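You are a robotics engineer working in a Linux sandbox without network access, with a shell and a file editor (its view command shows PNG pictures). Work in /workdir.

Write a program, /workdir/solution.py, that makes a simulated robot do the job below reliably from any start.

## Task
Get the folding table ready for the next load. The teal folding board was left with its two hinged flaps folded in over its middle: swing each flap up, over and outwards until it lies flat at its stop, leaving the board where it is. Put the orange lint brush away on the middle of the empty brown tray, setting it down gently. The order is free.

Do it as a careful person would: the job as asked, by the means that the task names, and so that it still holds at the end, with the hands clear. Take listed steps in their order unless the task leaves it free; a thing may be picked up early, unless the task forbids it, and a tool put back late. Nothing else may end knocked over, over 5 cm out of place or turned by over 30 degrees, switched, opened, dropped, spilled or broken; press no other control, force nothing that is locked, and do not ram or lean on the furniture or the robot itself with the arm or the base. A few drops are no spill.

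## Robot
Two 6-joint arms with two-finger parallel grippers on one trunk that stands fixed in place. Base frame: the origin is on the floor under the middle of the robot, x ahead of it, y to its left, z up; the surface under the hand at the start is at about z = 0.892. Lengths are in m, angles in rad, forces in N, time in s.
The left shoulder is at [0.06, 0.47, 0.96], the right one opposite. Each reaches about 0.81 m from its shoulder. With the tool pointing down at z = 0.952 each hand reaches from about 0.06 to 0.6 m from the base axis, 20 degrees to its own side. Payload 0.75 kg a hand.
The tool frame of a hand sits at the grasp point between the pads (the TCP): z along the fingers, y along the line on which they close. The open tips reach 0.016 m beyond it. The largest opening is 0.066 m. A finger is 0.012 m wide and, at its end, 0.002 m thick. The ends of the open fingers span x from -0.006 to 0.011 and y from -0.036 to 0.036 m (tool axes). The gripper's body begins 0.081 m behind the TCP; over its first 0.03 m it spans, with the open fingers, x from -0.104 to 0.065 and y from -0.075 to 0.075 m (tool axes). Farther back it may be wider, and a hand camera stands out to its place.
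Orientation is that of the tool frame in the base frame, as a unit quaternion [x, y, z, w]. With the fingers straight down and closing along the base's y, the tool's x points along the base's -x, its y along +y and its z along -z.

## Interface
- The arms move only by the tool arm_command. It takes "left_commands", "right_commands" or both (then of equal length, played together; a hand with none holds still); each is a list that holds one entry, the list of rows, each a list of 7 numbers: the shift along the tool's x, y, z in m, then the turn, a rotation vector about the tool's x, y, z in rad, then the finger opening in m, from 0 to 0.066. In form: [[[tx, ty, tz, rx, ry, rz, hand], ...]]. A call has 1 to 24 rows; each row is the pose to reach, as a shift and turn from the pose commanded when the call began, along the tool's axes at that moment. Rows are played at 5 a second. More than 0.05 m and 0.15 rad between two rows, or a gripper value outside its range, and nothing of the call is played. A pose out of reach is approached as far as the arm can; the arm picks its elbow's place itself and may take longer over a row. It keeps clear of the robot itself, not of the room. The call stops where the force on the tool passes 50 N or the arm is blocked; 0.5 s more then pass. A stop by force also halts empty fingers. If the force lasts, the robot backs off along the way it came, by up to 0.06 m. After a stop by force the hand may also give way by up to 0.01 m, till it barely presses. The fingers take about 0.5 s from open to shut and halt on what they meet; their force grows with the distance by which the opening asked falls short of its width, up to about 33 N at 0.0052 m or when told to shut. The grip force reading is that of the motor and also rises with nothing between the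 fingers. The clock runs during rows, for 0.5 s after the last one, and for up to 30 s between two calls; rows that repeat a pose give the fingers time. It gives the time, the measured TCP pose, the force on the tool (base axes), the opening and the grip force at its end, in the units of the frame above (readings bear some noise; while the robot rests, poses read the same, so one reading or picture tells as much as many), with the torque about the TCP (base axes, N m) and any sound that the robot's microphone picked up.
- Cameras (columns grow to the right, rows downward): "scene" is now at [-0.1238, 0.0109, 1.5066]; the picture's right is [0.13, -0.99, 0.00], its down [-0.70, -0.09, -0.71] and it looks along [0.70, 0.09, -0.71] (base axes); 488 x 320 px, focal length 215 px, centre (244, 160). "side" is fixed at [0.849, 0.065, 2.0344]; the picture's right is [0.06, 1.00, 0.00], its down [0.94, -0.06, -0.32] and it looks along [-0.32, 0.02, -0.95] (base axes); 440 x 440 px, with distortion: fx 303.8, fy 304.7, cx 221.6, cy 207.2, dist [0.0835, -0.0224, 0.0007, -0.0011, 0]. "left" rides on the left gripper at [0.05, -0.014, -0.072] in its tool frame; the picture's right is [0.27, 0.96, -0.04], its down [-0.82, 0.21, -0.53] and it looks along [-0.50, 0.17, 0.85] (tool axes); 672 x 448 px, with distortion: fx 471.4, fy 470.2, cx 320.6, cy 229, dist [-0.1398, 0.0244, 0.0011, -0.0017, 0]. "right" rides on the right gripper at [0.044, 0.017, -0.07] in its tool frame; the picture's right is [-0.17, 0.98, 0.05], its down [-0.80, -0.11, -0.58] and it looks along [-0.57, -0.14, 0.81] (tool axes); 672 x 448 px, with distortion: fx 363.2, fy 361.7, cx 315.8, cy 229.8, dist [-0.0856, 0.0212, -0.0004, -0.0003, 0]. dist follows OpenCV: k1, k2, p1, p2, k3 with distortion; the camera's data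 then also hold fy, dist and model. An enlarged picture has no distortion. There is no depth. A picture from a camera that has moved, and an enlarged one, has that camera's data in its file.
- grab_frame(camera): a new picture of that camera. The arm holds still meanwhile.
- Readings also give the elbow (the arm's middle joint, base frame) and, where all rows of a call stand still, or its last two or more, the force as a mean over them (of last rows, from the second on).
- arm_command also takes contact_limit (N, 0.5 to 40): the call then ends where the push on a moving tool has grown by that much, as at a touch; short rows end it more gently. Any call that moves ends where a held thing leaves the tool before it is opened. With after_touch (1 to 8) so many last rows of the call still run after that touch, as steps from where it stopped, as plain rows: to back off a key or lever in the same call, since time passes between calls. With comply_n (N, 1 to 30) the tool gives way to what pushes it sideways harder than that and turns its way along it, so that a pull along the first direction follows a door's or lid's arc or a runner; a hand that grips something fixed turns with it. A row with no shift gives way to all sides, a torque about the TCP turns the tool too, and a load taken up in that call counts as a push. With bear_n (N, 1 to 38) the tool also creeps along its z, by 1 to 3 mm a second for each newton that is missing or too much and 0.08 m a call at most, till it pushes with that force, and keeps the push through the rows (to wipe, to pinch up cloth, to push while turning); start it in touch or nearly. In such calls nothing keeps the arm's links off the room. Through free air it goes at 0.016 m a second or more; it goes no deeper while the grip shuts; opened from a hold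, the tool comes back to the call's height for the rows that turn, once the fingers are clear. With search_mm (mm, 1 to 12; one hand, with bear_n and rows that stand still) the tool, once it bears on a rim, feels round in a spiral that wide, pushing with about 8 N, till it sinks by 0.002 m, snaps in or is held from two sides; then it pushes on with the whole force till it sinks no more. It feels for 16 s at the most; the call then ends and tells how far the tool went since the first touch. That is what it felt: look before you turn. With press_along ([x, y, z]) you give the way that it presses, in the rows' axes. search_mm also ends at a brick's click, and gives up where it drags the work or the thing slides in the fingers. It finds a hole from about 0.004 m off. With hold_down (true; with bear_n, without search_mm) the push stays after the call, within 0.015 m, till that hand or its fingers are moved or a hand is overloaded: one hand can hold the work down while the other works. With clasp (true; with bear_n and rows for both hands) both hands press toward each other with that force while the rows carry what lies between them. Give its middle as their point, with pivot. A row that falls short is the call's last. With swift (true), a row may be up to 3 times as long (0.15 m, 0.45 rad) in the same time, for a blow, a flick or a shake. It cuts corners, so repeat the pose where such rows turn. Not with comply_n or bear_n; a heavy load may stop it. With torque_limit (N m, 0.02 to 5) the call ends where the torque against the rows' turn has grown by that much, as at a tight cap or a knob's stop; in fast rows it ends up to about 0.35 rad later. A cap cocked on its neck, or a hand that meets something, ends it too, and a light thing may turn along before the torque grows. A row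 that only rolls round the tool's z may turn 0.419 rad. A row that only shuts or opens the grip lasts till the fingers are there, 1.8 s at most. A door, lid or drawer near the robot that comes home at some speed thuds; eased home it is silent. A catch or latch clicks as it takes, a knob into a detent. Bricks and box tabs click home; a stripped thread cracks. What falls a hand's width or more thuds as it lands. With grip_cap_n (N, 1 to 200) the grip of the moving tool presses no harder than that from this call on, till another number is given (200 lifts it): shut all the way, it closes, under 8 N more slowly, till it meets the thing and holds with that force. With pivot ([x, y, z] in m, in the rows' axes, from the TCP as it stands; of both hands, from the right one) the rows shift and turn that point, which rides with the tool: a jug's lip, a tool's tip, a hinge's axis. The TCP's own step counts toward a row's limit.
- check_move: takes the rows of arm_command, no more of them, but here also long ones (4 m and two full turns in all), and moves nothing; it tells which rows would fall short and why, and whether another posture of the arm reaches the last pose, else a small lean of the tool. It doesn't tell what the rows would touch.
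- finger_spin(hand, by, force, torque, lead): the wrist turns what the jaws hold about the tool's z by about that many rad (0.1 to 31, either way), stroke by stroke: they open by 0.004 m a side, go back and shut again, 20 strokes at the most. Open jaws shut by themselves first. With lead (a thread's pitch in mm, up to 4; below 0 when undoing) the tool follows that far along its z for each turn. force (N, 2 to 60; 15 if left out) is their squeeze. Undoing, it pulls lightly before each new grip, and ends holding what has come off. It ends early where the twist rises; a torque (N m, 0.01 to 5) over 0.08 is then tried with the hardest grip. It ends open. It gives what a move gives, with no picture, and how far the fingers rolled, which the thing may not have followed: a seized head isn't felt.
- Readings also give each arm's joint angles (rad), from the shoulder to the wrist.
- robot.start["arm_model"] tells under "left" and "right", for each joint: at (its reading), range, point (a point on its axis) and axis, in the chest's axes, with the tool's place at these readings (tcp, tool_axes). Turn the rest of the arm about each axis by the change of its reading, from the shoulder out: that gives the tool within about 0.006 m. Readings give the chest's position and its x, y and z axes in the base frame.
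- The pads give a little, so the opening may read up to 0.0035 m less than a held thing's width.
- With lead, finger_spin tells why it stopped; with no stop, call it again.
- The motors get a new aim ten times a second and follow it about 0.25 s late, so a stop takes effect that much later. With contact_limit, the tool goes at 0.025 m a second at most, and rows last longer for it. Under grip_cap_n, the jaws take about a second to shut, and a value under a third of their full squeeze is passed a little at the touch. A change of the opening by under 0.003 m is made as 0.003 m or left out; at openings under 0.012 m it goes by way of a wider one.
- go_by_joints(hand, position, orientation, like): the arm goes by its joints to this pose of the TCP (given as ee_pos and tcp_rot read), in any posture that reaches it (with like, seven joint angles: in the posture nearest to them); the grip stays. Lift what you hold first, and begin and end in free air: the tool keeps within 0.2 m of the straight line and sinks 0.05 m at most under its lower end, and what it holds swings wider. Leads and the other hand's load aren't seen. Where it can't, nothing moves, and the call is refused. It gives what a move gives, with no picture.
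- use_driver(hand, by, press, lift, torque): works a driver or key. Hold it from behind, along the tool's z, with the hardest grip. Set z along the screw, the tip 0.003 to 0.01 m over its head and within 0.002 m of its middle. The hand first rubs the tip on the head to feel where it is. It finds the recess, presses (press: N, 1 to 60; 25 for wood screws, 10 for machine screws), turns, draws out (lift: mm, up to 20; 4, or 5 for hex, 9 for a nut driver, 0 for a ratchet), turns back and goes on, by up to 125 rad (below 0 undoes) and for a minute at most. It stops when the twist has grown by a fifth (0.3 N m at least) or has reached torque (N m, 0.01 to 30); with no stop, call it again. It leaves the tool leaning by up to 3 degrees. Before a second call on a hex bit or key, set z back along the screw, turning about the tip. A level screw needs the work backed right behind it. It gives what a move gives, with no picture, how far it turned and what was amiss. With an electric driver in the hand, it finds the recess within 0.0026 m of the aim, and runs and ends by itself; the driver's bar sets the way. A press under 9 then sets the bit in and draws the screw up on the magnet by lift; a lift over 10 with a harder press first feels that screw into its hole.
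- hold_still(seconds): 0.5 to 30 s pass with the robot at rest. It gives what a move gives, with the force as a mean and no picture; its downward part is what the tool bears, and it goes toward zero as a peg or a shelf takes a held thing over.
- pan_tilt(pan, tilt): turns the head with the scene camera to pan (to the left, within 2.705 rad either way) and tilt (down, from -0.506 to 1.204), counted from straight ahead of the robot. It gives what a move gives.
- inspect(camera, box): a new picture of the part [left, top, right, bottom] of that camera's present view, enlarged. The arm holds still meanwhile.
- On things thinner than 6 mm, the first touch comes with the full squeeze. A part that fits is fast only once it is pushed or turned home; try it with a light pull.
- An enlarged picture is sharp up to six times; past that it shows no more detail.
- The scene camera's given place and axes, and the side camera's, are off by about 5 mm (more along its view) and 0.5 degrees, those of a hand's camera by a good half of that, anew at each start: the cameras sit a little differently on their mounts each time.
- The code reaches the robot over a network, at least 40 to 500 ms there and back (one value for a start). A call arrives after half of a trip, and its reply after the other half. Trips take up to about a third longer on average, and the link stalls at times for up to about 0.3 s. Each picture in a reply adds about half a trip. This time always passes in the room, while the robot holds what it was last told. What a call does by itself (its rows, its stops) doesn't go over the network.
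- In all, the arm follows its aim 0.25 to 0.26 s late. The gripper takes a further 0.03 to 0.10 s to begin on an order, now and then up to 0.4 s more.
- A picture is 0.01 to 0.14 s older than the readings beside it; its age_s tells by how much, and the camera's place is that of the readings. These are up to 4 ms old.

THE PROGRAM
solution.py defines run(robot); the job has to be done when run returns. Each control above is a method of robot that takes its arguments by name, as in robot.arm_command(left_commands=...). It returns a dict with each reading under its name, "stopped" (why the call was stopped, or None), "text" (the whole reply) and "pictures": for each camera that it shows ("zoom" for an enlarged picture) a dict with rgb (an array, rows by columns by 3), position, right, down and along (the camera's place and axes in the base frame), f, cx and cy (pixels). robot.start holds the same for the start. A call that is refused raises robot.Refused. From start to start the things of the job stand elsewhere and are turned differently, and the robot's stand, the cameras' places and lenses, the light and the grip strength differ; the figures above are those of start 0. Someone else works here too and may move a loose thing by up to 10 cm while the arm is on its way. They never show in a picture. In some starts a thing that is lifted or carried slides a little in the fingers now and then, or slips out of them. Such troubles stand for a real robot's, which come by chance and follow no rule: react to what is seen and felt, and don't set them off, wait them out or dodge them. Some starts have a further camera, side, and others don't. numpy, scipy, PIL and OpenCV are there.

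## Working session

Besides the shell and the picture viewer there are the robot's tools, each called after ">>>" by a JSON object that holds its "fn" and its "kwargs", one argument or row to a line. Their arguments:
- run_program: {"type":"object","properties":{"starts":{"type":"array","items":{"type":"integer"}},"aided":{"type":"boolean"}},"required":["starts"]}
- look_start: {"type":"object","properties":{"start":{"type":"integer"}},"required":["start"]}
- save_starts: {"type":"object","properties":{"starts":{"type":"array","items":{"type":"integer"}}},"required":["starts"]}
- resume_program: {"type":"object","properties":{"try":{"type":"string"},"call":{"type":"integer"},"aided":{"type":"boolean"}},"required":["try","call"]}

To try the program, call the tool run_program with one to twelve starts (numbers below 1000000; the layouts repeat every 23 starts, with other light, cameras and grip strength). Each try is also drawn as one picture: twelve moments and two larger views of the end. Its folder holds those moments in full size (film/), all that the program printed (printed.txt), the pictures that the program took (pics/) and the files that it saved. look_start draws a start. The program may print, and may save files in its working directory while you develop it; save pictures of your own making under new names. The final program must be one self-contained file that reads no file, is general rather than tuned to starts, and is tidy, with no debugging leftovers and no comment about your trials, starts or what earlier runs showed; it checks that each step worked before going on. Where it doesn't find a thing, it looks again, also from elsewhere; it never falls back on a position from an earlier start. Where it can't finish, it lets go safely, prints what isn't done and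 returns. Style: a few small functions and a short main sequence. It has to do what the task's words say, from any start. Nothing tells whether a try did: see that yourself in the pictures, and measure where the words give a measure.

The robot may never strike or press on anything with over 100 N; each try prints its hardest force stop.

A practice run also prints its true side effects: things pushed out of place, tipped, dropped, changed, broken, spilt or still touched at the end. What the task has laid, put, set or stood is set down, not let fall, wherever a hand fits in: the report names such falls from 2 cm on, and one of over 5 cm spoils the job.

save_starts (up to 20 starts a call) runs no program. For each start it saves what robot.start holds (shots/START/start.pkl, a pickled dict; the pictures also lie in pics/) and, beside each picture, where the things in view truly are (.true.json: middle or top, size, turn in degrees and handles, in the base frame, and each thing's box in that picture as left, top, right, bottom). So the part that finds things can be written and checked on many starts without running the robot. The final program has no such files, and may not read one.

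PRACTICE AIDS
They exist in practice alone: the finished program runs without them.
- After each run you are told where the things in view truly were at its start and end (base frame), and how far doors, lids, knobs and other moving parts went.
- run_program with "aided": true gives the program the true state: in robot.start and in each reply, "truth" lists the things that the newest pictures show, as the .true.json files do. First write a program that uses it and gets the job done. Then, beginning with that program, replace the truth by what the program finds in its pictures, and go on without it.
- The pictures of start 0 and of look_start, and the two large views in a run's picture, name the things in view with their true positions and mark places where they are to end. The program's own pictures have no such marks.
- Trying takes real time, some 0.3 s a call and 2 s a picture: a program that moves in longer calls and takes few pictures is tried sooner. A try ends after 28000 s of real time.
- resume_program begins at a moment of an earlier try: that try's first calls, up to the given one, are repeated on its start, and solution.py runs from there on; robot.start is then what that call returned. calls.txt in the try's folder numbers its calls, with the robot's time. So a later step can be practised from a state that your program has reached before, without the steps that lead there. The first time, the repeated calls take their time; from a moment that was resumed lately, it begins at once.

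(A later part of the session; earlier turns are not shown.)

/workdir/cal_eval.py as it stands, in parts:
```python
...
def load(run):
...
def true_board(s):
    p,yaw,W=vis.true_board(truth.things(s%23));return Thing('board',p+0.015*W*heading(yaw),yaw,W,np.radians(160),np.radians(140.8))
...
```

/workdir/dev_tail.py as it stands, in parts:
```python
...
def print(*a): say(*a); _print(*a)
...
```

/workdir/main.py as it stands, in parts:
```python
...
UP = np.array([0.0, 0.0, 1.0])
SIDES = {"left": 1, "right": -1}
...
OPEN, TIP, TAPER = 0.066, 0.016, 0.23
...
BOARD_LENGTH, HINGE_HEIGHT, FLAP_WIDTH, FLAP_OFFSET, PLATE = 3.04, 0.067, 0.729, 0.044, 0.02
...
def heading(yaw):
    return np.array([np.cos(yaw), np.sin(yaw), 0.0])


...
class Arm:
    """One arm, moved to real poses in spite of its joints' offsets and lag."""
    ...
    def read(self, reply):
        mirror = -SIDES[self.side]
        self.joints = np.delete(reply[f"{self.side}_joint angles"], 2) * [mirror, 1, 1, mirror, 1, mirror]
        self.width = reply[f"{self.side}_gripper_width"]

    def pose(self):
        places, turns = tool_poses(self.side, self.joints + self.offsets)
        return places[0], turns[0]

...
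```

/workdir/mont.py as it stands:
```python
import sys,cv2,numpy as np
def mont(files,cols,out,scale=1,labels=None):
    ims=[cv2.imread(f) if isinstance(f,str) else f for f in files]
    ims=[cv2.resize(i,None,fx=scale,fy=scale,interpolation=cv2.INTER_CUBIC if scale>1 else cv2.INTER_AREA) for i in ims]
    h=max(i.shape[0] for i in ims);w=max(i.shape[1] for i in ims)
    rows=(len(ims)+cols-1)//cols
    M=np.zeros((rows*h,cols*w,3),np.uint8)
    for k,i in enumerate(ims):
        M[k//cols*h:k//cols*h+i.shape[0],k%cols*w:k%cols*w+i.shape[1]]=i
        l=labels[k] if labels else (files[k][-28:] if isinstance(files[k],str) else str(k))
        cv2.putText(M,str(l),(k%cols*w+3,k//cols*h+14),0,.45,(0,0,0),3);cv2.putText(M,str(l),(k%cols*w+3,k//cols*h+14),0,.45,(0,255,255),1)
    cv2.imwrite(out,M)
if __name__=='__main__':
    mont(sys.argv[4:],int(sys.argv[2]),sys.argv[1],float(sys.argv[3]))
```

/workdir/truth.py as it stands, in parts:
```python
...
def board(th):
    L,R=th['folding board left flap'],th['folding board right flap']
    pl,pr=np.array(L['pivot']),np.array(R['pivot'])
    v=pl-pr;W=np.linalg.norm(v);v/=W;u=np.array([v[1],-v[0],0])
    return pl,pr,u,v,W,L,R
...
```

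```bash
cd /workdir && diff <(sed -n 1,870p runs/013_start3/solution.py) main.py | head -120; cat dev_tail.py; cat t_plan2.py; cat lg.sh; cat sm.py; cat bs.py
```

```text
50c50,52
< CROSSINGS = np.array([(0, 0.022), (0.022, 0), (0, 0.05), (0.055, 0)])
---
> CROSSINGS = np.array([(0, 0.02), (0.022, 0), (0, 0.05), (0.055, 0)])
> # They start this much nearer the hinge and slip outward as the flap rises, so that they lift it rather than shove it.
> SLIP = np.array([0, 0.018])
426,427c428,429
<     askew = np.arccos(np.clip(inward @ edges[crossing.argmin()], 0.1, 1))[:, None]
<     overlap = OVERLAP + 0.008 * np.tan(askew) / cosine
---
>     askew = np.arccos(np.clip(inward @ edges.T, 0.05, 1))
>     overlap = OVERLAP + (crossing / np.cos(askew) + 0.008 * np.tan(askew)).min(axis=1, keepdims=True) / cosine
476c478,479
<         stations = [(start, WIDE_PLAY, first)] + [(angle, PLAY, first if angle > BALANCED else last) for angle in angles]
---
>         crossings = [first + min((angle - BALANCED) / 0.8, 1) * SLIP if angle > BALANCED else last for angle in angles]
>         stations = [(start, WIDE_PLAY, crossings[0]), *zip(angles, itertools.repeat(PLAY), crossings)]
863,870d865
< 
< 
< # ================================================================ DEV ONLY
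< import pickle, time, traceback
< np.set_printoptions(precision=4, suppress=True, linewidth=200)
< LOG = []; LAST = {}; OUT = open('dev.txt', 'w'); _print = print
< def say(*a): _print(*a, file=OUT, flush=True)
< def print(*a): say(*a); _print(*a)


# ================================================================ DEV ONLY
import pickle, time, traceback
np.set_printoptions(precision=4, suppress=True, linewidth=200)
LOG = []; LAST = {}; OUT = open('dev.txt', 'w'); _print = print
def say(*a): _print(*a, file=OUT, flush=True)
def print(*a): say(*a); _print(*a)
class Spy:
    def __init__(s, r): s._r = r; s.start = r.start; s.Refused = r.Refused; s.n = 0; s.seen = {}; s.news = []; LOG.append(('start', {}, r.start)); s.tr(r.start)
    def tr(s, r):
        for t in r.get('truth', []):
            LAST[t['name']] = t
            v = (t['now'], t['pivot'][:2]) if 'flap' in t['name'] else (t['centre'], t.get('yaw'), t.get('tilt')) if t['name'] in ('lint brush', 'amenity tray', 'dosing cup') else None
            if v and s.seen.get(t['name']) != v: s.seen[t['name']] = v; s.news.append((t['name'].split()[-2], v))
    def __getattr__(s, k):
        def f(**kw):
            r = getattr(s._r, k)(**kw); s.n += 1; LOG.append((k, kw, r)); s.tr(r)
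            ex = [l for l in r['text'].split('\n') if not l.startswith(('left', 'right', 'chest', 'head ', 't:', 'stops so far'))]
            if k in ('grab_frame', 'inspect'): say('   [%d] %s %s' % (s.n, k, kw['camera']), *s.news); s.news = []
            elif ex or r['stopped']: print('   [%d] t=%s %s' % (s.n, r.get('t'), k), ex)
            return r
        return f
def wrap(obj, name, show):
    old = getattr(obj, name) if obj else globals()[name]
    def new(*a, **k):
        try: out = old(*a, **k)
        except Failed as e:
            if name == 'match': say('   match failed:', e)
            raise
        show(out, *a, **k); return out
    setattr(obj, name, new) if obj else globals().__setitem__(name, new)
def th(t): return '%s %s yaw %.1f size %.4f' % (t.name, t.place, np.degrees(t.yaw), t.size) + (' flaps %.1f %.1f' % tuple(np.degrees([t.left, t.right])) if t.name == 'board' else '')
FIT = []
wrap(None, 'fit', lambda o, *a: FIT.append(o))
def _m(o, v, g, *a, **k):
    b = min(FIT[-10 if g.name == 'board' else -3:], key=lambda e: e[1]); say('   match', th(o), 'cost %.1f share %.2f' % b[1:]); LOG.append(('match', (v.camera, v.place, v.axes, g.__dict__), o.__dict__))
wrap(None, 'match', _m)
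wrap(None, 'plan_grasp', lambda o, b, g, *a: say('PLAN grasp', g.name, g.place, '%.2f' % o[0], o[1], o[2].as_euler('ZXY')))
wrap(None, 'plan_nudge', lambda o, w, c, f: say('PLAN nudge', th(c), 'intr %.4f' % intrusion(c, w.known['board']), o[0].side, o[1][0], o[1][1], 'len %.3f' % (np.linalg.norm(o[1][1] - o[1][0]) - .015), np.degrees(o[2].as_euler('ZYZ')).round(), postures(o[0].side, o[1][1], o[2])))
wrap(None, 'make_room', lambda o, w: say('ROOM', o, *([th(w.known['cup']), 'intr %.4f' % intrusion(w.known['cup'], w.known['board'])] if 'cup' in w.known else [])))
PL = []
wrap(None, 'plan_swing', lambda o, w, s, f, st, fl: o[0] < 1000 and PL.append((o[0] + 8 * (st[-1][0] > 0) + 20 * np.linalg.norm(st[0][2] - SLIP * (st[0][0] > 2) - st[-1][2]), '%s%+d/%d/%s%s:%.1f' % (s[0], fl, np.degrees(st[-1][0]), *['esES'[abs(CROSSINGS + SLIP * (st[i][0] > 2) - st[i][2]).sum(1).argmin()] for i in (0, -1)], o[0]))))
def _cs(o, w, f):
    d = o[2].apply(UP)[[0, -1]]; say('PLAN swing', f, *[p for _, p in sorted(PL)[:5]], '->', o[0].side, len(o[1]), 'yaw', np.degrees(np.arctan2(d[:, 1], d[:, 0])).round(), 'dip', np.degrees(np.arcsin(-d[:, 2])).round()); PL.clear()
wrap(None, 'choose_swing', _cs)
def _cal(o, w):
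    say('CAL', th(w.known['board']), 'cost %.1f share %.2f' % FIT[-1][1:], {k: (e * 1e3).round(1) for k, e in w.errors.items()}); LOG.append(('cal', w.errors, w.known['board'].__dict__))
wrap(None, 'calibrate', _cal)
def _f(o, arm, goals, pace, openings=None):
    g = np.array(goals)[-1]; p = tool_poses(arm.side, g + arm.offsets)[0][0]; r = [e for e in LOG if e[0] == 'arm_command'][-1][2]
    say('   [%d] t=%.0f %s %s err %s w %.4f F %s' % (arm.robot.n, r['t'], arm.side[0], p.round(3), ((arm.pose()[0] - p) * 1e3).round(1), arm.width, np.round(r[arm.side + '_wrist_force'])), *arm.robot.news); arm.robot.news = []
    LOG.append(('follow', dict(side=arm.side, goal=g, joints=arm.joints, command=arm.command.copy(), ways=arm.ways, trim=np.zeros(6), stopped=pace < 0.004), None))
wrap(Arm, 'follow', _f)
_run = run
def run(robot):
    try: _run(Spy(robot))
    except Exception: print(traceback.format_exc())
    pickle.dump(LOG, open('log.pkl', 'wb'))
import pickle,sys,os,time,numpy as np,multiprocessing as mp
os.chdir('/tmp');sys.path.insert(0,'/workdir')
import solution as S,truth,vis
from solution import *
def one(s):
    out=[];S.say=lambda *a:out.append(' '.join(map(str,a)))
    class R: start=pickle.load(open(f'/workdir/shots/{s}/start.pkl','rb'))
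    w=Workplace(R);th=truth.things(s);p,yaw,W=vis.true_board(th)
    b=Thing('board',p+0.015*W*heading(yaw),yaw,W);w.table=p[2]
    pic=R.start['pictures']['scene'];w.overview=View('scene',pic,white_of(pic),None)
    w.overview.masks['litter']&=cv2.dilate(cv2.morphologyEx(np.uint8(w.overview.masks['robot']),cv2.MORPH_OPEN,np.ones((3,3))),np.ones((7,7)))==0
    if 'v' in sys.argv[1]:
      for side in SIDES:
        o=side[0]
        for sw in (-.55,0,.55):
            pl,t=plan_view(side,replace(b,place=b.place+0.03*UP),sw);d=t.apply(UP);o+=' %s y%d d%d'%((pl-p[2]*UP).round(2),np.degrees(np.arctan2(d[1],d[0])),np.degrees(np.arcsin(-d[2])))
        out.append(o)
    if 's' in sys.argv[1]:
      for flap in ('right','left'):
        for k in range(2):
            w.known['board']=b;t=time.time()
            try: arm,pl,tu,op,aw=S.choose_swing(w,flap)
            except Failed as e: out.append('FAILED '+str(e));break
            out[-1]+=' %.1fs'%(time.time()-t)
            if pl[-1][2]-p[2]<0.06: break
            b=replace(b,**{flap:BALANCED})
        b=replace(b,**{flap:0})
    return '\n'.join('%2d y=%.2f %s'%(s,p[1],o) for o in out)
if __name__=='__main__':
    with mp.Pool(2) as P: print('\n'.join(P.map(one,range(20))))
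#!/bin/sh
sed -e 's/  */ /g' -e 's/\[ /[/g' -e 's/ \]/]/g' -e "s/[,']//g" -e 's/ F \[[^]]*\]//' -e 's/\([[ -]\)0\./\1./g' -e 's/ w .06[56][0-9]//' -e 's/ share 1.00//' /workdir/runs/$1/dev.txt | grep -v "\] grab_frame [a-z]*$\|\] inspect scene$" | cut -c1-260
import pickle,sys,glob,re,numpy as np,truth
from main import *
np.set_printoptions(precision=0,suppress=True,linewidth=200)
for d in sorted(sum([glob.glob('runs/%s*'%a) for a in sys.argv[1:]],[]),key=lambda d:(d[:8],int(d.split('start')[1]))):
    L=pickle.load(open(d+'/log.pkl','rb'));first={};last={};F=0
    for k,kw,r in L:
        if isinstance(r,dict):
            for t in r.get('truth',[]):
                key=t['name']
                if key in('sock pair','room key card','laundry token'):
                    c=[k for k in first if k.startswith(key) and np.linalg.norm(np.subtract(last[k]['centre'],t['centre']))<0.04];key=c[0] if c else key+str(len(first))
                first.setdefault(key,t);last[key]=t
            if k=='arm_command': F=max(F,*[np.linalg.norm(r[s+'_wrist_force']) for s in SIDES])
    txt=open(d+'/dev.txt').read();o=d[5:]+' F%.0f cal %s'%(F,re.findall(r'CAL.*?share (\S+)',txt))
    if first:
        (a,b,u,*_),(A,B,U,*_)=truth.board(first),truth.board(last)
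        o+=' board %s %.1fdeg brush %s'%(((A+B-a-b)/2*1e3)[:2],np.degrees(np.cross(u,U)[2]),(np.subtract(last['lint brush']['centre'],last['amenity tray']['centre'])*1e3)[:2])
        for k in first:
            if 'flap' in k or 'brush' in k or 'token' in k or 'coin' in k or 'board' in k: continue
            m=np.linalg.norm(np.subtract(last[k]['centre'],first[k]['centre']))*1e3;y=(last[k].get('yaw',0)-first[k].get('yaw',0)+180)%360-180
            if m>2.5 or abs(y)>2: o+=' %s:%.0fmm/%.0f'%(k.split()[-1] if 'sock' not in k else 'sock',m,y)
    sh=[(m,float(s)) for m,s in re.findall(r'match (\w+) .*share (\S+)',txt) if float(s)<0.8]
    print(o,'|',' '.join(f[0]+':'+p for f,p in re.findall(r'PLAN swing (\w+) (\S+)',txt)),'|',' '.join(g+s[0] for g,s in re.findall(r'PLAN grasp (\w).*?\] \S+ (\w+)',txt)),'| fails',txt.count('match failed'),sh[:4] or '')
import pickle,sys,glob,numpy as np
for d in sorted(sum([glob.glob('runs/%s*'%a) for a in sys.argv[1:]],[]),key=lambda d:(d[:8],int(d.split('start')[1]))):
    L=pickle.load(open(d+'/log.pkl','rb'));o=[];p0=None;prev=None
    for k,kw,r in L:
        if not isinstance(r,dict): continue
        T={t['name'].split()[2][0]:t for t in r.get('truth',[]) if 'flap' in t['name']}
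        if len(T)<2: continue
        a,b=np.array(T['l']['pivot'][:2]),np.array(T['r']['pivot'][:2]);v=a-b;yaw=np.arctan2(-v[0],v[1]);p=np.r_[(a+b)*500,np.degrees(yaw)]
        if p0 is None: p0=p
        ang=(T['r']['now'],T['l']['now'])
        if prev and ang!=prev: o.append('%s%d:%+.1f'%(*(('R',ang[0]) if ang[0]!=prev[0] else ('L',ang[1])),(p-p0)[2]))
        prev=ang
    print(d[5:],' '.join(o),(p-p0)[:2].round())
```

```bash
cd /workdir && ./lg.sh 013_start17 | head -150; ls runs/013_start17 runs/013_start17/film; cat ed.py; cat pic.py
```

```text
 [1] t=3 l [.287 .183 1.178] err [-1.4 1.5 6.3] (right (140.8 [.809 -.044])) (left (160.0 [.827 .108])) (lint ([.516 .093 .847] -3.0 0)) (amenity ([.386 -.266 .836] 62.0 0))
 [3] t=8 r [.231 -.175 1.242] err [-2.2 -2.5 5.7]
 match board [.6073 .0548 .8269] yaw -6.6 size .1580 flaps 160.2 141.1 cost .7
 match board [.6057 .0554 .8269] yaw -6.6 size .1578 flaps 159.7 139.8 cost 6.0
 [9] t=19 l [.528 .128 1.017] err [-1.6 .9 -1.]
 [11] t=22 l [.497 .106 1.017] err [-.6 -.2 -2.3]
 [13] t=25 l [.49 .061 1.017] err [-.1 .1 .6] (dosing ([.725 -.261 .865] 57.0 0))
 [15] t=28 l [.427 .106 1.177] err [-1.6 -.7 -1.8]
 [18] t=40 r [.433 .021 1.017] err [-.5 .5 -1.]
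 [20] t=43 r [.472 -.008 1.017] err [-.4 .3 -1.7]
 [22] t=45 r [.523 -.044 1.017] err [-.7 -.3 -.6]
 [24] t=48 r [.457 -.112 1.169] err [-.4 .3 -.9]
CAL board [.5834 .059 .8294] yaw -7.2 size .1541 flaps 159.4 140.5 cost 69.8 share .98 {scene: array([-2.6 1.7 -3.4 -14.1 1.2 8.1]) left: array([-1.2 .3 .8 -17.3 4.8 -5.9 48.3 8.6 -54.4]) right: array([-.8 1.8 -.2 -9.1 .1 -1.1 17.8 15.3 1.6])}
 match tray [.3821 -.2629 .8294] yaw 61.5 size .2031 cost .3
 match tray [.3822 -.2629 .8294] yaw 61.5 size .2025 cost 7.3 share .98
 match brush [.516 .0934 .8294] yaw -3.6 size .1205 cost .3
 match brush [.5168 .0935 .8294] yaw -4.0 size .1196 cost .5
PLAN grasp tray [.3822 -.2629 .8294] 1001.92 right [-. . 3.0416]
PLAN grasp spot [.38 . .8294] .06 left [-. . 3.0416]
 [31] t=61 l [.502 .102 .989] err [-1.2 -1.1 .1]
 [32] t=62 l [.511 .094 .914] err [-2.4 . -16.]
 match brush [.5143 .0936 .8294] yaw -4.2 size .1193 cost 2.3
 [34] t=64 l [.51 .094 .896] err [-.1 -. -3.4]
 match brush [.5141 .094 .8294] yaw -4.3 size .1199 cost 4.2
 [36] t=65 l [.511 .094 .883] err [.3 -.2 3.4]
 [37] t=66 l [.512 .094 .873] err [. .1 -.6]
 [38] t=68 l [.513 .094 .864] err [-. -.1 1.1]
 [39] t=69 l [.514 .094 .854] err [.6 -.1 1.2]
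 [41] t=72 l [.514 .094 .889] err [-1. 1.1 -7.] w .0439 (lint ([.516 .093 .847] -4.0 0)) (lint ([.516 .095 .876] -3.0 1))
 [42] t=73 l [.491 .097 .889] err [-.2 . -5.3] w .0439 (lint ([.493 .096 .876] -4.0 1))
 [43] t=76 l [.38 -. .889] err [.9 1. -1.7] w .0439 (lint ([.383 .0 .88] .0 0))
 [44] t=79 l [.38 . .86] err [-.1 . -.8] w .0439 (lint ([.382 -.001 .852] 1.0 0))
 [45] t=80 l [.38 -. .856] err [-.1 -.2 -.9] w .0439 (lint ([.382 -.001 .848] 1.0 0))
 [46] t=81 l [.38 -. .852] err [-.2 -.1 2.5] w .0439 (lint ([.382 -.001 .847] 1.0 0))
 [47] t=82 l [.38 . .848] err [.4 -1. 7.1] w .0439 (lint ([.382 -.001 .848] 1.0 0))
 [48] t=84 l [.38 -.001 .855] err [. -. .] w .0439 (lint ([.382 -.001 .847] 1.0 0))
 [50] t=88 l [.355 .03 1.024] err [-1.5 -.7 -2.5] (lint ([.382 -.002 .847] 1.0 0))
 match tray [.3821 -.2629 .8294] yaw 61.5 size .2033 cost .3
 match tray [.3822 -.263 .8294] yaw 61.5 size .2025 cost 7.1 share .98
 match failed: the brush is not where it was expected
 match brush [.3825 .0011 .8294] yaw .2 size .1199 cost .5
 match brush [.3816 .0007 .8294] yaw .0 size .1197 cost 1.3
PLAN grasp tray [.3822 -.263 .8294] .01 right [-. . 3.0416]
 [57] t=101 r [.376 .001 .994] err [.1 -.5 .1]
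 [58] t=103 r [.376 .001 .914] err [-1.6 1. -1.7]
 match brush [.3794 -.0004 .8294] yaw -.2 size .1186 cost 1.0
 [60] t=105 r [.375 -. .896] err [-2. 1. .6]
 match brush [.3798 -.0007 .8294] yaw -.1 size .1187 cost 1.5
 [62] t=106 r [.375 . .886] err [.7 -.5 .6]
 [63] t=107 r [.376 -. .875] err [-.3 .3 -.2]
 [64] t=108 r [.378 -. .864] err [.3 .1 1.]
 [65] t=109 r [.38 -.001 .854] err [.1 .6 1.1]
 [67] t=112 r [.38 . .889] err [-.3 -.3 -4.9] w .0439 (lint ([.382 -.001 .847] 1.0 0)) (lint ([.382 -.002 .877] 1.0 1))
 [69] t=121 r [.382 -.263 .889] err [-.7 .8 -2.8] w .0439 (lint ([.384 -.117 .876] 29.0 2)) (lint ([.384 -.263 .879] 62.0 1))
 match tray [.3822 -.2631 .8294] yaw 61.3 size .2023 cost .3
 match tray [.3824 -.263 .8294] yaw 61.5 size .2026 cost 7.8 share .96
 [72] t=124 r [.382 -.263 .86] err [.1 -. -.3] w .0439 (lint ([.384 -.263 .853] 62.0 0))
 [73] t=125 r [.382 -.263 .856] err [.5 .2 2.9] w .0439 (lint ([.384 -.263 .852] 62.0 0))
 [74] t=126 r [.382 -.263 .852] err [1.1 .8 6.] w .0439 (lint ([.385 -.262 .852] 62.0 0))
 [75] t=127 r [.383 -.262 .858] err [.2 .1 .8] w .0439
 [77] t=132 r [.338 -.293 .972] err [1. -.3 -.5]
 match tray [.383 -.2626 .8294] yaw 61.4 size .2028 cost .2
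 match tray [.3828 -.2626 .8294] yaw 61.5 size .2025 cost 7.0 share .98
 match failed: the brush is not where it was expected
 match brush [.388 -.2632 .8294] yaw 60.3 size .1182 cost .5
 match brush [.3831 -.2601 .8294] yaw 61.1 size .1221 cost 1.4
 match board [.5849 .0585 .8294] yaw -7.2 size .1535 flaps 159.5 140.8 cost .3
 match board [.5835 .0588 .8294] yaw -7.1 size .1540 flaps 159.2 140.5 cost 1.3
ROOM True cup [.8247 .3453 .8294] yaw .0 size .0420 intr -.0980
 match board [.5851 .0584 .8294] yaw -7.2 size .1535 flaps 159.4 140.7 cost .3
 match board [.5835 .0588 .8294] yaw -7.1 size .1540 flaps 159.1 140.5 cost 1.2
PLAN swing right l-1/93/ss:0.9 l+1/93/ss:1.0 -> left 7 yaw [-40. -40.] dip [46. 40.]
 [90] t=151 l [.56 .105 1.042] err [-.6 1.5 -.4]
 [91] t=152 l [.56 .105 .992] err [-.7 -.8 1.5]
 match board [.5849 .0583 .8294] yaw -7.1 size .1534 flaps 159.3 140.7 cost .2
 match board [.5835 .0588 .8294] yaw -7.1 size .1540 flaps 159.2 140.5 cost 5.8 share .97
 [94] t=156 l [.592 .078 .929] err [-.9 .8 1.] w .0401
 [95] t=158 l [.612 .053 .911] err [-1.4 .4 -1.] w .0401
 [96] t=161 l [.606 .029 .934] err [.4 2. -2.6] w .0182 (right (127.1 [.809 -.045])) (left (160.0 [.826 .107]))
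 [97] t=164 l [.604 -.021 .944] err [.7 .7 -1.3] w .0315 (right (101.6 [.811 -.048])) (left (160.0 [.826 .104]))
 [98] t=169 l [.578 -.016 .971] err [.4 .7 -2.6] w .0315 (right (100.3 [.811 -.048]))
 [99] t=172 l [.503 .053 1.121] err [.5 .3 -.1]
 match board [.5859 .0523 .8294] yaw -6.0 size .1489 flaps 153.8 96.3 cost 4.4
 match board [.5839 .0509 .8294] yaw -5.9 size .1527 flaps 159.0 98.7 cost 36.4 share .82
PLAN swing right r-1/0/ee:2.4 r+1/0/ee:2.5 r+1/0/EE:3.4 r-1/0/EE:3.5 r-1/0/ss:7.4 -> right 12 yaw [6. 11.] dip [29. 46.]
 [105] t=192 r [.502 -.02 1.039] err [-1.1 1.9 .3]
 [106] t=194 r [.502 -.02 .989] err [-.6 .2 .9]
 match board [.5873 .0502 .8294] yaw -5.6 size .1516 flaps 160.3 96.8 cost 3.9
 match board [.5848 .0507 .8294] yaw -5.9 size .1529 flaps 159.6 98.9 cost 40.1 share .81
 [109] t=197 r [.555 -.015 .94] err [-.6 -. .2] w .0365
 [110] t=200 r [.586 -.021 .924] err [-.3 -.2 -1.6] w .0365
 [111] t=202 r [.578 -.048 .922] err [.4 .5 -3.3] w .0186 (right (84.7 [.811 -.048]))
 [112] t=205 r [.578 -.084 .898] err [.6 -.1 -1.8] w .0289 (right (46.1 [.811 -.048]))
 [113] t=207 r [.584 -.104 .862] err [.1 -.7 -.5] w .0443 (right (16.7 [.811 -.048]))
 [114] t=209 r [.589 -.109 .86] err [.4 -.9 -.2] w .0503 (right (10.2 [.812 -.048])) (left (160.0 [.827 .104]))
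 [115] t=212.8 arm_command [heard: thud]
 [115] t=213 r [.562 -.115 .86] err [1. -.5 -.9] w .0503 (right (-.0 [.812 -.048]))
 [116] t=215 r [.491 -.154 1.001] err [-1.1 .2 -.8] w .0638
 match board [.5859 .0517 .8294] yaw -6.3 size .1527 flaps 155.0 -.2 cost 2.4
 match board [.5839 .0525 .8294] yaw -6.3 size .1536 flaps 159.3 -.6 cost 2.6
PLAN swing left l-1/0/ee:4.9 l-1/0/eE:5.3 l+1/0/ee:7.0 l+1/0/eE:7.5 l-1/0/es:8.4 -> left 18 yaw [-6. .] dip [40. 52.]
 [121] t=237 l [.529 .051 .989] err [-1.1 .9 -1.1]
 [122] t=239 l [.529 .051 .939] err [-.9 . .9]
 match board [.5861 .0528 .8294] yaw -6.4 size .1537 flaps 160.6 -.7 cost 11.6 share .90
 match board [.5841 .053 .8294] yaw -6.3 size .1538 flaps 159.6 -.3 cost 54.1 share .84
 [125] t=243 l [.575 .047 .881] err [-1. .9 -.7] w .0549
 [126] t=245 l [.604 .052 .878] err [-1.5 . -1.] w .0549
 [127] t=247 l [.596 .07 .9] err [-1.8 -1. -7.1] w .0325 (right (-.0 [.812 -.046])) (left (149.4 [.828 .106]))
 [128] t=250 l [.596 .106 .922] err [-1.3 -1.6 -4.4] w .0228 (right (-.0 [.815 -.042])) (left (124.4 [.834 .11]))
 [129] t=253 l [.601 .15 .922] err [-.4 -2.3 -1.5] w .0230 (right (-.0 [.816 -.026])) (left (115.9 [.845 .124]))
 [130] t=255 l [.61 .185 .9] err [-.6 -1.8 -.3] w .0331 (right (-.0 [.818 -.011])) (left (116.0 [.857 .137]))
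 [131] t=259 l [.623 .209 .866] err [-.9 -.3 -.4] w .0500 (right (-.0 [.827 .001])) (left (117.7 [.876 .146]))
 [132] t=262 l [.628 .218 .861] err [-1.8 -.9 -.7] w .0566 (right (-.0 [.82 .003])) (left (126.3 [.883 .142]))
 [133] t=265 l [.604 .218 .861] err [.6 -.4 -1.] w .0566 (right (-.0 [.821 .004])) (left (160.0 [.885 .143]))
 [134] t=267 l [.53 .243 1.003] err [-.3 -.1 -1.3]
 match board [.641 .1717 .8294] yaw -25.4 size .1530 flaps 160.2 -.1 cost 4.7
 match board [.64 .1732 .8294] yaw -25.5 size .1537 flaps 160.0 -.1 cost 3.0
PLAN swing left l-1/0/se:3.4 l-1/0/ee:4.6 l-1/0/sE:4.3 l-1/0/eE:5.5 l+1/0/ee:7.6 -> left 18 yaw [11. -40.] dip [40. 46.]
 [139] t=290 l [.584 .124 .999] err [-1.5 -.1 -.6]
 [140] t=291 l [.584 .124 .949] err [-1.3 -1.4 .6]
 match board [.6444 .1736 .8294] yaw -25.8 size .1530 flaps 160.1 -1.5 cost 16.4 share .86
 match board [.6391 .1731 .8294] yaw -25.4 size .1538 flaps 160.0 .4 cost 51.1 share .83
 [143] t=295 l [.629 .133 .89] err [.4 .2 .7] w .0471
 [144] t=298 l [.663 .145 .881] err [-.8 -1.9 -.5] w .0471
 [145] t=300 l [.666 .162 .912] err [-1.5 -1.6 -7.1] w .0274 (right (-.0 [.82 .009])) (left (150.1 [.887 .146]))
 [146] t=304 l [.684 .204 .943] err [-1.6 -1.5 -4.2] w .0186 (right (-.0 [.817 .022])) (left (129.2 [.891 .156]))
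 [147] t=307 l [.687 .259 .922] err [2.8 1.4 4.6] w .0226 (right (-.0 [.816 .049])) (left (124.3 [.9 .176]))
 [148] t=310 l [.706 .291 .899] err [6.3 2.6 25.2] w .0314 (right (-.0 [.814 .051])) (left (104.4 [.902 .176]))
Trouble: something holds the left flap back.
 [149] t=311.9 arm_command [stopped in row 4 (left hand): the held thing left the tool; the commanded pose is now the measured one]
Trouble: the left arm fell short (stopped in row 4 (left hand): the held thing left the tool; the commanded pose is now the measured one).
 [150] t=315 l [.61 .332 1.083] err [-1. 1.1 14.1] (right (-.0 [.813 .052])) (left (103.4 [.901 .177]))
 match board [.6648 .2464 .8294] yaw -35.6 size .1528 flaps 102.8 1.3 cost 3.1
 match board [.6656 .2484 .8294] yaw -35.7 size .1537 flaps 103.8 .3 cost 2.5
Trouble: the cup is in a flaps way.
 match board [.6668 .2488 .8294] yaw -35.5 size .1535 flaps 104.9 -.1 cost 1.0
 match board [.6657 .2484 .8294] yaw -35.7 size .1537 flaps 103.9 .3 cost 2.5
Trouble: the cup is in a flaps way.
 match board [.6668 .2488 .8294] yaw -35.5 size .1535 flaps 105.0 -.2 cost 1.0
 match board [.6657 .2484 .8294] yaw -35.7 size .1537 flaps 103.9 .3 cost 2.3
Trouble: the cup is in a flaps way.
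 match tray [.3831 -.2626 .8294] yaw 61.4 size .2028 cost .2
 match tray [.3829 -.2626 .8294] yaw 61.5 size .2025 cost 6.9 share .98
 match brush [.3833 -.2607 .8334] yaw 60.4 size .1196 cost .2
 match brush [.3802 -.2587 .8334] yaw 61.1 size .1214 cost 1.0
Not done: the flaps of the folding board do not both lie flat.
runs/013_start17:
calls.txt
dev.txt
film
film.png
log.pkl
pics
printed.txt
solution.py

runs/013_start17/film:
00_0s.png
01_43s.png
02_56s.png
03_89s.png
04_107s.png
05_134s.png
06_153s.png
07_205s.png
08_239s.png
09_307s.png
10_320s.png
11_321s.png
class Ed:
    def __init__(s,f='main.py'): s.f=f;s.s=open(f).read()
    def rep(s,a,b,n=1):
        assert s.s.count(a)==n,(s.s.count(a),a)
        s.s=s.s.replace(a,b)
    def cut(s,a,b,new):
        i=s.s.index(a);j=s.s.index(b,i+1);s.s=s.s[:i]+new+s.s[j:]
    def save(s): open(s.f,'w').write(s.s)
import pickle,sys,cv2,numpy as np
from mont import mont
# pic.py run scale cols n1 n2 ...
L=pickle.load(open('runs/%s/log.pkl'%sys.argv[1],'rb'));n=0;I={}
for k,kw,r in L:
    if k in('arm_command','grab_frame','inspect','go_by_joints','pan_tilt','hold_still'):
        n+=1
        if r.get('pictures'): I[n]=list(r['pictures'].values())[0]['rgb'][:,:,::-1]
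N=[int(a) for a in sys.argv[4:]]
mont([I[n] for n in N],int(sys.argv[3]),'v/p.png',float(sys.argv[2]),N)
```

```bash
cd /workdir && python3 bs.py 012 013; cat truth.py; grep -n "def true_board" -A8 vis.py; python3 - <<'E'
import pickle
L=pickle.load(open('/workdir/runs/013_start17/log.pkl','rb'))
for t in L[0][2]['truth']:
    if 'board' in t['name'] or 'flap' in t['name']: print(t)
E
python3 -c "import mujoco" 
```

```text
012_start0 R124:+0.0 R93:+0.0 R55:+0.0 R24:+0.0 R10:+0.0 R0:+0.0 L116:+0.0 L84:+0.0 L45:+0.0 L13:+0.0 L7:-0.7 L0:-0.7 [4. 0.]
012_start9 R125:+0.0 R97:+0.0 R95:+0.0 R72:+0.0 R42:+0.0 R13:+0.0 R6:+0.0 R0:+0.0 L148:+0.0 L115:+0.0 L84:+0.0 L40:+0.0 L10:-0.3 L7:-0.3 L0:-0.3 [9. 1.]
012_start10 R126:+0.0 R97:+0.0 R53:+0.0 R18:+0.0 R10:+0.0 R0:+0.0 L146:+0.0 L113:+0.0 L74:+0.0 L44:+0.0 L15:+0.0 L12:-0.3 L0:-0.3 [ 4. -1.]
012_start12 R125:+0.0 R96:+0.0 R55:+0.0 R22:+0.0 R7:+0.0 R0:+0.0 L146:+0.0 L116:+0.0 L85:+0.0 L45:+0.0 L13:-0.4 L7:+0.0 L0:+0.0 [3. 0.]
012_start18 R125:-0.0 R96:-0.0 R53:-0.0 R20:+0.3 R10:+0.4 R0:+0.0 L147:-0.4 L115:-0.4 L86:-0.4 L43:-0.4 L14:-0.0 L12:-0.4 L0:-0.4 [ 6. -2.]
013_start3 R124:+0.0 R94:+0.0 R57:+0.0 R26:+0.0 R6:+0.0 R0:+0.0 L144:+0.0 L114:+0.0 L76:+0.0 L44:-0.0 L13:+0.3 L3:+0.6 L0:+0.9 [ 3. -3.]
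013_start4 R126:+0.0 R97:+0.0 R96:+0.0 R71:+0.0 R44:+0.0 R16:+0.0 R9:+0.0 R0:+0.0 L147:-0.4 L116:-0.8 L85:-0.8 L42:-0.8 L14:-0.4 L9:-0.4 L0:-0.4 [ 4. -2.]
013_start5 R125:+0.0 R96:+0.0 R54:+0.0 R22:+0.0 R8:+0.3 R0:+0.0 L146:+0.0 L115:+0.3 L83:+0.3 L43:+0.3 L12:+0.3 L9:-0.3 L0:-0.3 [ 4. -0.]
013_start6 R125:+0.0 R93:+0.0 R56:+0.0 R27:+0.3 R7:+0.3 R0:+0.3 L144:+0.3 L114:+0.0 L84:+0.0 L41:+0.0 L9:+0.0 L6:-0.3 L0:-0.3 [6. 2.]
013_start14 R131:+0.4 R101:+0.7 R100:+0.7 R77:+0.7 R48:+0.7 R14:+1.4 R7:+1.4 R0:+1.4 L147:+1.1 L118:+1.1 L89:+0.7 L36:+1.1 L10:+0.7 L4:+1.1 L0:+1.1 [10.  1.]
013_start17 R127:+0.4 R101:+1.1 R100:+1.1 R84:+1.1 R46:+1.1 R16:+1.1 R10:+1.1 R0:+1.1 L149:+0.7 L124:-0.4 L115:-4.2 L116:-8.0 L117:-11.9 L126:-17.6 L160:-18.0 L150:-19.3 L129:-22.2 L124:-26.7 L104:-28.4 L103:-28.4 [39. 82.]
013_start19 R127:+0.0 R97:+0.0 R95:+0.0 R73:+0.0 R42:+0.0 R14:+0.0 R10:+0.0 R0:+0.4 L148:+0.0 L117:-0.4 L85:-0.4 L44:-0.4 L10:+0.0 L6:-0.7 L0:-0.7 [10.  1.]
import json,glob,pickle,numpy as np
def things(s):
    th={}
    for f in glob.glob(f'/workdir/shots/{s}/pics/*.true.json'):
        for t in json.load(open(f))['things']: th[t['name']]=t
    return th
def board(th):
    L,R=th['folding board left flap'],th['folding board right flap']
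    pl,pr=np.array(L['pivot']),np.array(R['pivot'])
    v=pl-pr;W=np.linalg.norm(v);v/=W;u=np.array([v[1],-v[0],0])
    return pl,pr,u,v,W,L,R
if __name__=='__main__':
  for s in range(20):
    th=things(s);pl,pr,u,v,W,L,R=board(th);z=th['lint brush']['foot_top_z'][0]
    B=np.array([u,v,[0,0,1]])
    cup=th.get('dosing cup')
    print(s,'W %.3f'%W,'yaw %.3f'%np.arctan2(u[1],u[0]),'piv %.3f'%((pl[2]-z)/W),np.round(B@(L['centre']-pl)/W,3),np.round(B@(L['handles'][0]-pl)/W,3),np.round(B@(R['centre']-pr)/W,3),np.round(B@(R['handles'][0]-pr)/W,3), np.round(B@(cup['centre']-pr),3) if cup else '', round(th['lint brush']['size'][0]/th['amenity tray']['size'][0],3),round(th['lint brush']['size'][0]/W,3))
54:def true_board(truth):
55-    T={t['name']:t for t in truth} if isinstance(truth,list) else truth
56-    pl,pr=np.array(T['folding board left flap']['pivot']),np.array(T['folding board right flap']['pivot'])
57-    v=pl-pr;W=np.linalg.norm(v);v/=W;u=np.array([v[1],-v[0],0])
58-    hl,hr=np.array(T['folding board left flap']['handles'][0]),np.array(T['folding board right flap']['handles'][0])
59-    M=np.array([[1.5385,.5,.067],[1.5385,-.5,.067],[1.5385-1.344,.5-.639,.067+.281],[1.5385-1.344,-.5+.513,.067+.476]])
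60-    X=np.array([pl,pr,hl,hr])
61-    r=least_squares(lambda x:(x[:3]+x[4]*M@Rot.from_euler('z',x[3]).as_matrix().T-X).ravel(),[.6,0,.8,0,.16]).x
62-    return r[:3],r[3],r[4]
{'name': 'folding board right flap', 'centre': [0.814, -0.004, 0.881], 'handles': [[0.614, 0.057, 0.912]], 'moves': 'turns', 'axis': [-0.99, 0.11, 0.0], 'pivot': [0.809, -0.044, 0.84], 'now': 140.8, 'shut_open': [0.0, 160.0]}
{'name': 'folding board left flap', 'centre': [0.821, 0.056, 0.866], 'handles': [[0.611, 0.034, 0.883]], 'moves': 'turns', 'axis': [0.99, -0.11, 0.0], 'pivot': [0.827, 0.108, 0.84], 'now': 160.0, 'shut_open': [0.0, 160.0]}
```

```bash
cd /workdir && cat > rec.py <<'E'
# rec.py RUN flap first last: finger corners in the true flap's frame (along from near edge, from outer edge inward, normal), mm
import pickle,sys,numpy as np,truth
from main import *
np.set_printoptions(precision=1,suppress=True,linewidth=200)
L=pickle.load(open('runs/%s/log.pkl'%sys.argv[1],'rb'));flap=sys.argv[2];n=0;last={}
class R: start=L[0][2]
arms={s:Arm(R,s) for s in SIDES}
for k,kw,r in L:
    if k=='cal':
        for s in SIDES: arms[s].offsets=kw[s][3:]
        print('cal',r['place']*1e3,r['size']*1e3)
    if k not in('start','arm_command','grab_frame','inspect','go_by_joints','pan_tilt','hold_still'): continue
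    n+=k!='start'
    for t in r.get('truth',[]): last[t['name']]=t
    if k=='start':
        import vis;p,yaw,W0=vis.true_board(last);print('true',(p+0.015*W0*heading(yaw))*1e3,W0*1e3)
    if k=='arm_command' and int(sys.argv[3])<=n<=int(sys.argv[4]):
        side=list(kw)[0].split('_')[0];a=arms[side];a.read(r);pl,pr,u,v,W,Lf,Rf=truth.board(last)
        F=Lf if flap=='left' else Rf;th=np.radians(F['now']);o=v*SIDES[flap]
        rad,nor=o*np.cos(th)+UP*np.sin(th),UP*np.cos(th)-o*np.sin(th)
        c=np.array(F['pivot'])+W0*(-1.5235*u+FLAP_WIDTH*rad-FLAP_OFFSET*nor)
        place,turn=a.pose();B=np.array([u,-rad,nor])
        pts=np.array([[0.002,s*a.width/2,z] for s in(1,-1) for z in (TIP,TIP-0.022)])
        q=(place+turn.apply(pts)-c)@B.T*1e3
        print(n,F['now'],'w%.1f'%(a.width*1e3),*q,np.round(r[side+'_wrist_force']))
E
python3 rec.py 013_start17 left 125 133;python3 rec.py 013_start17 left 143 149; python3 rec.py 013_start17 right 94 98; python3 rec.py 013_start17 right 109 115; python3 -c "import mujoco;print(mujoco.__version__)"; nproc
```

```text
true [586.4  58.3 829.6] 152.96098296807912
cal [583.4  59.  829.4] 154.06611684028502
125 160.0 w54.9 [ 14.3  32.1 -15.3] [ -2.5  27.3 -28.7] [-17.7  22.5  28.3] [-34.5  17.7  14.9] [-16.  17.   4.]
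126 160.0 w54.9 [ 42.8  40.1 -14.3] [ 26.1  35.2 -27.7] [10.7 30.1 29.1] [-6.  25.2 15.7] [-21.  21.   2.]
127 149.4 w32.5 [ 22.   46.1 -12.5] [  5.4  37.3 -23.9] [ 9.6 33.7 14.9] [-7.  24.9  3.5] [ 22. -24.  -5.]
128 124.4 w22.8 [  7.7  42.3 -14.2] [ -8.9  29.3 -20.6] [ 5.5 34.6  7.1] [-11.1  21.6   0.8] [ 19. -20.  -4.]
129 115.9 w23.0 [ -3.2  45.7 -13.6] [-19.7  31.6 -17. ] [ 2.1 34.9  6. ] [-14.4  20.7   2.6] [ 19. -17.  -4.]
130 116.0 w33.1 [-15.6  72.7  -8. ] [-31.9  58.1 -10.4] [ 2.  50.3  8.9] [-14.3  35.7   6.5] [ 9. -9.  1.]
131 117.7 w50.0 [-36.4 106.4  21.2] [-50.3  89.5  19.3] [ 2.3 75.4 14.9] [-11.6  58.4  13. ] [-19.  12.   2.]
132 126.3 w56.6 [-42.3  93.5  48. ] [-54.7  76.2  42.3] [-1.6 75.8 12.9] [-14.   58.5   7.1] [-22.  10.   2.]
133 160.0 w56.6 [-63.5  62.1  35.6] [-76.   50.9  21.3] [-23.2  67.4  -3.8] [-35.7  56.2 -18.1] [ 21. -11.  -4.]
true [586.4  58.3 829.6] 152.96098296807912
cal [583.4  59.  829.4] 154.06611684028502
143 160.0 w47.1 [ 21.    5.2 -15.1] [  7.5  -9.  -25.1] [  6.1 -10.1  26.9] [ -7.4 -24.3  16.9] [-22.  15.   2.]
144 160.0 w47.1 [ 46.7  30.1 -13. ] [ 33.1  16.  -23. ] [31.6 14.8 29. ] [18.1  0.7 18.9] [-26.  20.   1.]
145 150.1 w27.4 [ 37.4  23.7 -12.5] [ 24.6   8.7 -22.3] [31.9 12.4 11.9] [19.  -2.5  2.1] [-2.  0. -9.]
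146 129.2 w18.6 [ 37.2  13.1 -12.1] [ 22.7  -2.1 -18.6] [37.1  5.8  5. ] [22.6 -9.4 -1.5] [ 29. -17.  -2.]
147 124.3 w22.6 [18.  32.7 -7.6] [  2.8  18.2 -14. ] [23.4 19.4  9.8] [8.2 4.9 3.4] [-12.   4.   2.]
148 104.4 w31.4 [13.9 47.7 -8.9] [ -2.1  32.9 -11.9] [26.7 29.4 13.2] [10.7 14.6 10.2] [-20.   4.  10.]
149 103.4 w30.0 [ 1.1 33.  -9.3] [-14.9  18.2 -12.2] [13.1 15.9 12.1] [-2.8  1.   9.2] [10. -1.  2.]
true [586.4  58.3 829.6] 152.96098296807912
cal [583.4  59.  829.4] 154.06611684028502
94 140.8 w40.1 [ 17.3  -4.6 -16.3] [  4.5 -21.1 -23.2] [  9.9 -14.7  21.7] [ -2.9 -31.2  14.9] [-19.  13.  -0.]
95 140.8 w40.1 [ 39.5  26.4 -15. ] [ 26.7  10.  -22. ] [32.1 16.2 23. ] [19.3 -0.2 16.1] [-24.  17.  -0.]
96 127.1 w18.2 [ 34.2  19.2 -13.2] [ 21.4   1.6 -16.1] [33.7 16.7  4.8] [20.9 -1.   1.9] [-26.  21.  -4.]
97 101.6 w31.5 [ 31.8  17.5 -26.9] [ 17.9   1.7 -20.5] [40.6 21.8  3. ] [26.7  6.1  9.4] [-29.  26.  -4.]
98 100.3 w31.5 [  5.1  -9.4 -27.1] [ -8.8 -25.1 -20.3] [14.  -4.4  2.8] [  0.1 -20.1   9.5] [ 27. -25.   2.]
true [586.4  58.3 829.6] 152.96098296807912
cal [583.4  59.  829.4] 154.06611684028502
109 100.3 w36.5 [ -7.3  18.9 -17.3] [-26.2   9.2 -23. ] [-15.2  13.9  17.9] [-34.1   4.2  12.3] [-14. -18.   2.]
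110 100.3 w36.5 [ 24.4  37.2 -16.8] [  5.5  27.4 -22.5] [16.6 31.9 18.4] [-2.3 22.2 12.8] [-15. -18.   3.]
111 84.7 w18.6 [ 15.3  41.3 -16.6] [ -1.1  26.8 -18.5] [15.  39.1  1.9] [-1.4 24.6 -0.1] [13. 17. -5.]
112 46.1 w28.9 [ 13.7  34.8 -16.4] [-1.3 21.3 -7.5] [21.5 43.5 10.1] [ 6.5 30.  18.9] [18. 20. -3.]
113 16.7 w44.3 [ 12.8  26.3 -22.6] [-2.3 18.9 -8.3] [37.2 41.4 11.1] [22.2 34.1 25.4] [3. 4. 5.]
114 10.2 w50.3 [ 11.5  26.6 -17.9] [-3.2 19.4 -3.1] [46.  30.9 18.5] [31.3 23.7 33.2] [15. 15. -5.]
115 -0.0 w50.3 [-14.6  16.   -3.2] [-29.3  11.5  12.6] [19.9 26.6 31.9] [ 5.2 22.  47.7] [15. 13. -8.]
3.10.0
2
```

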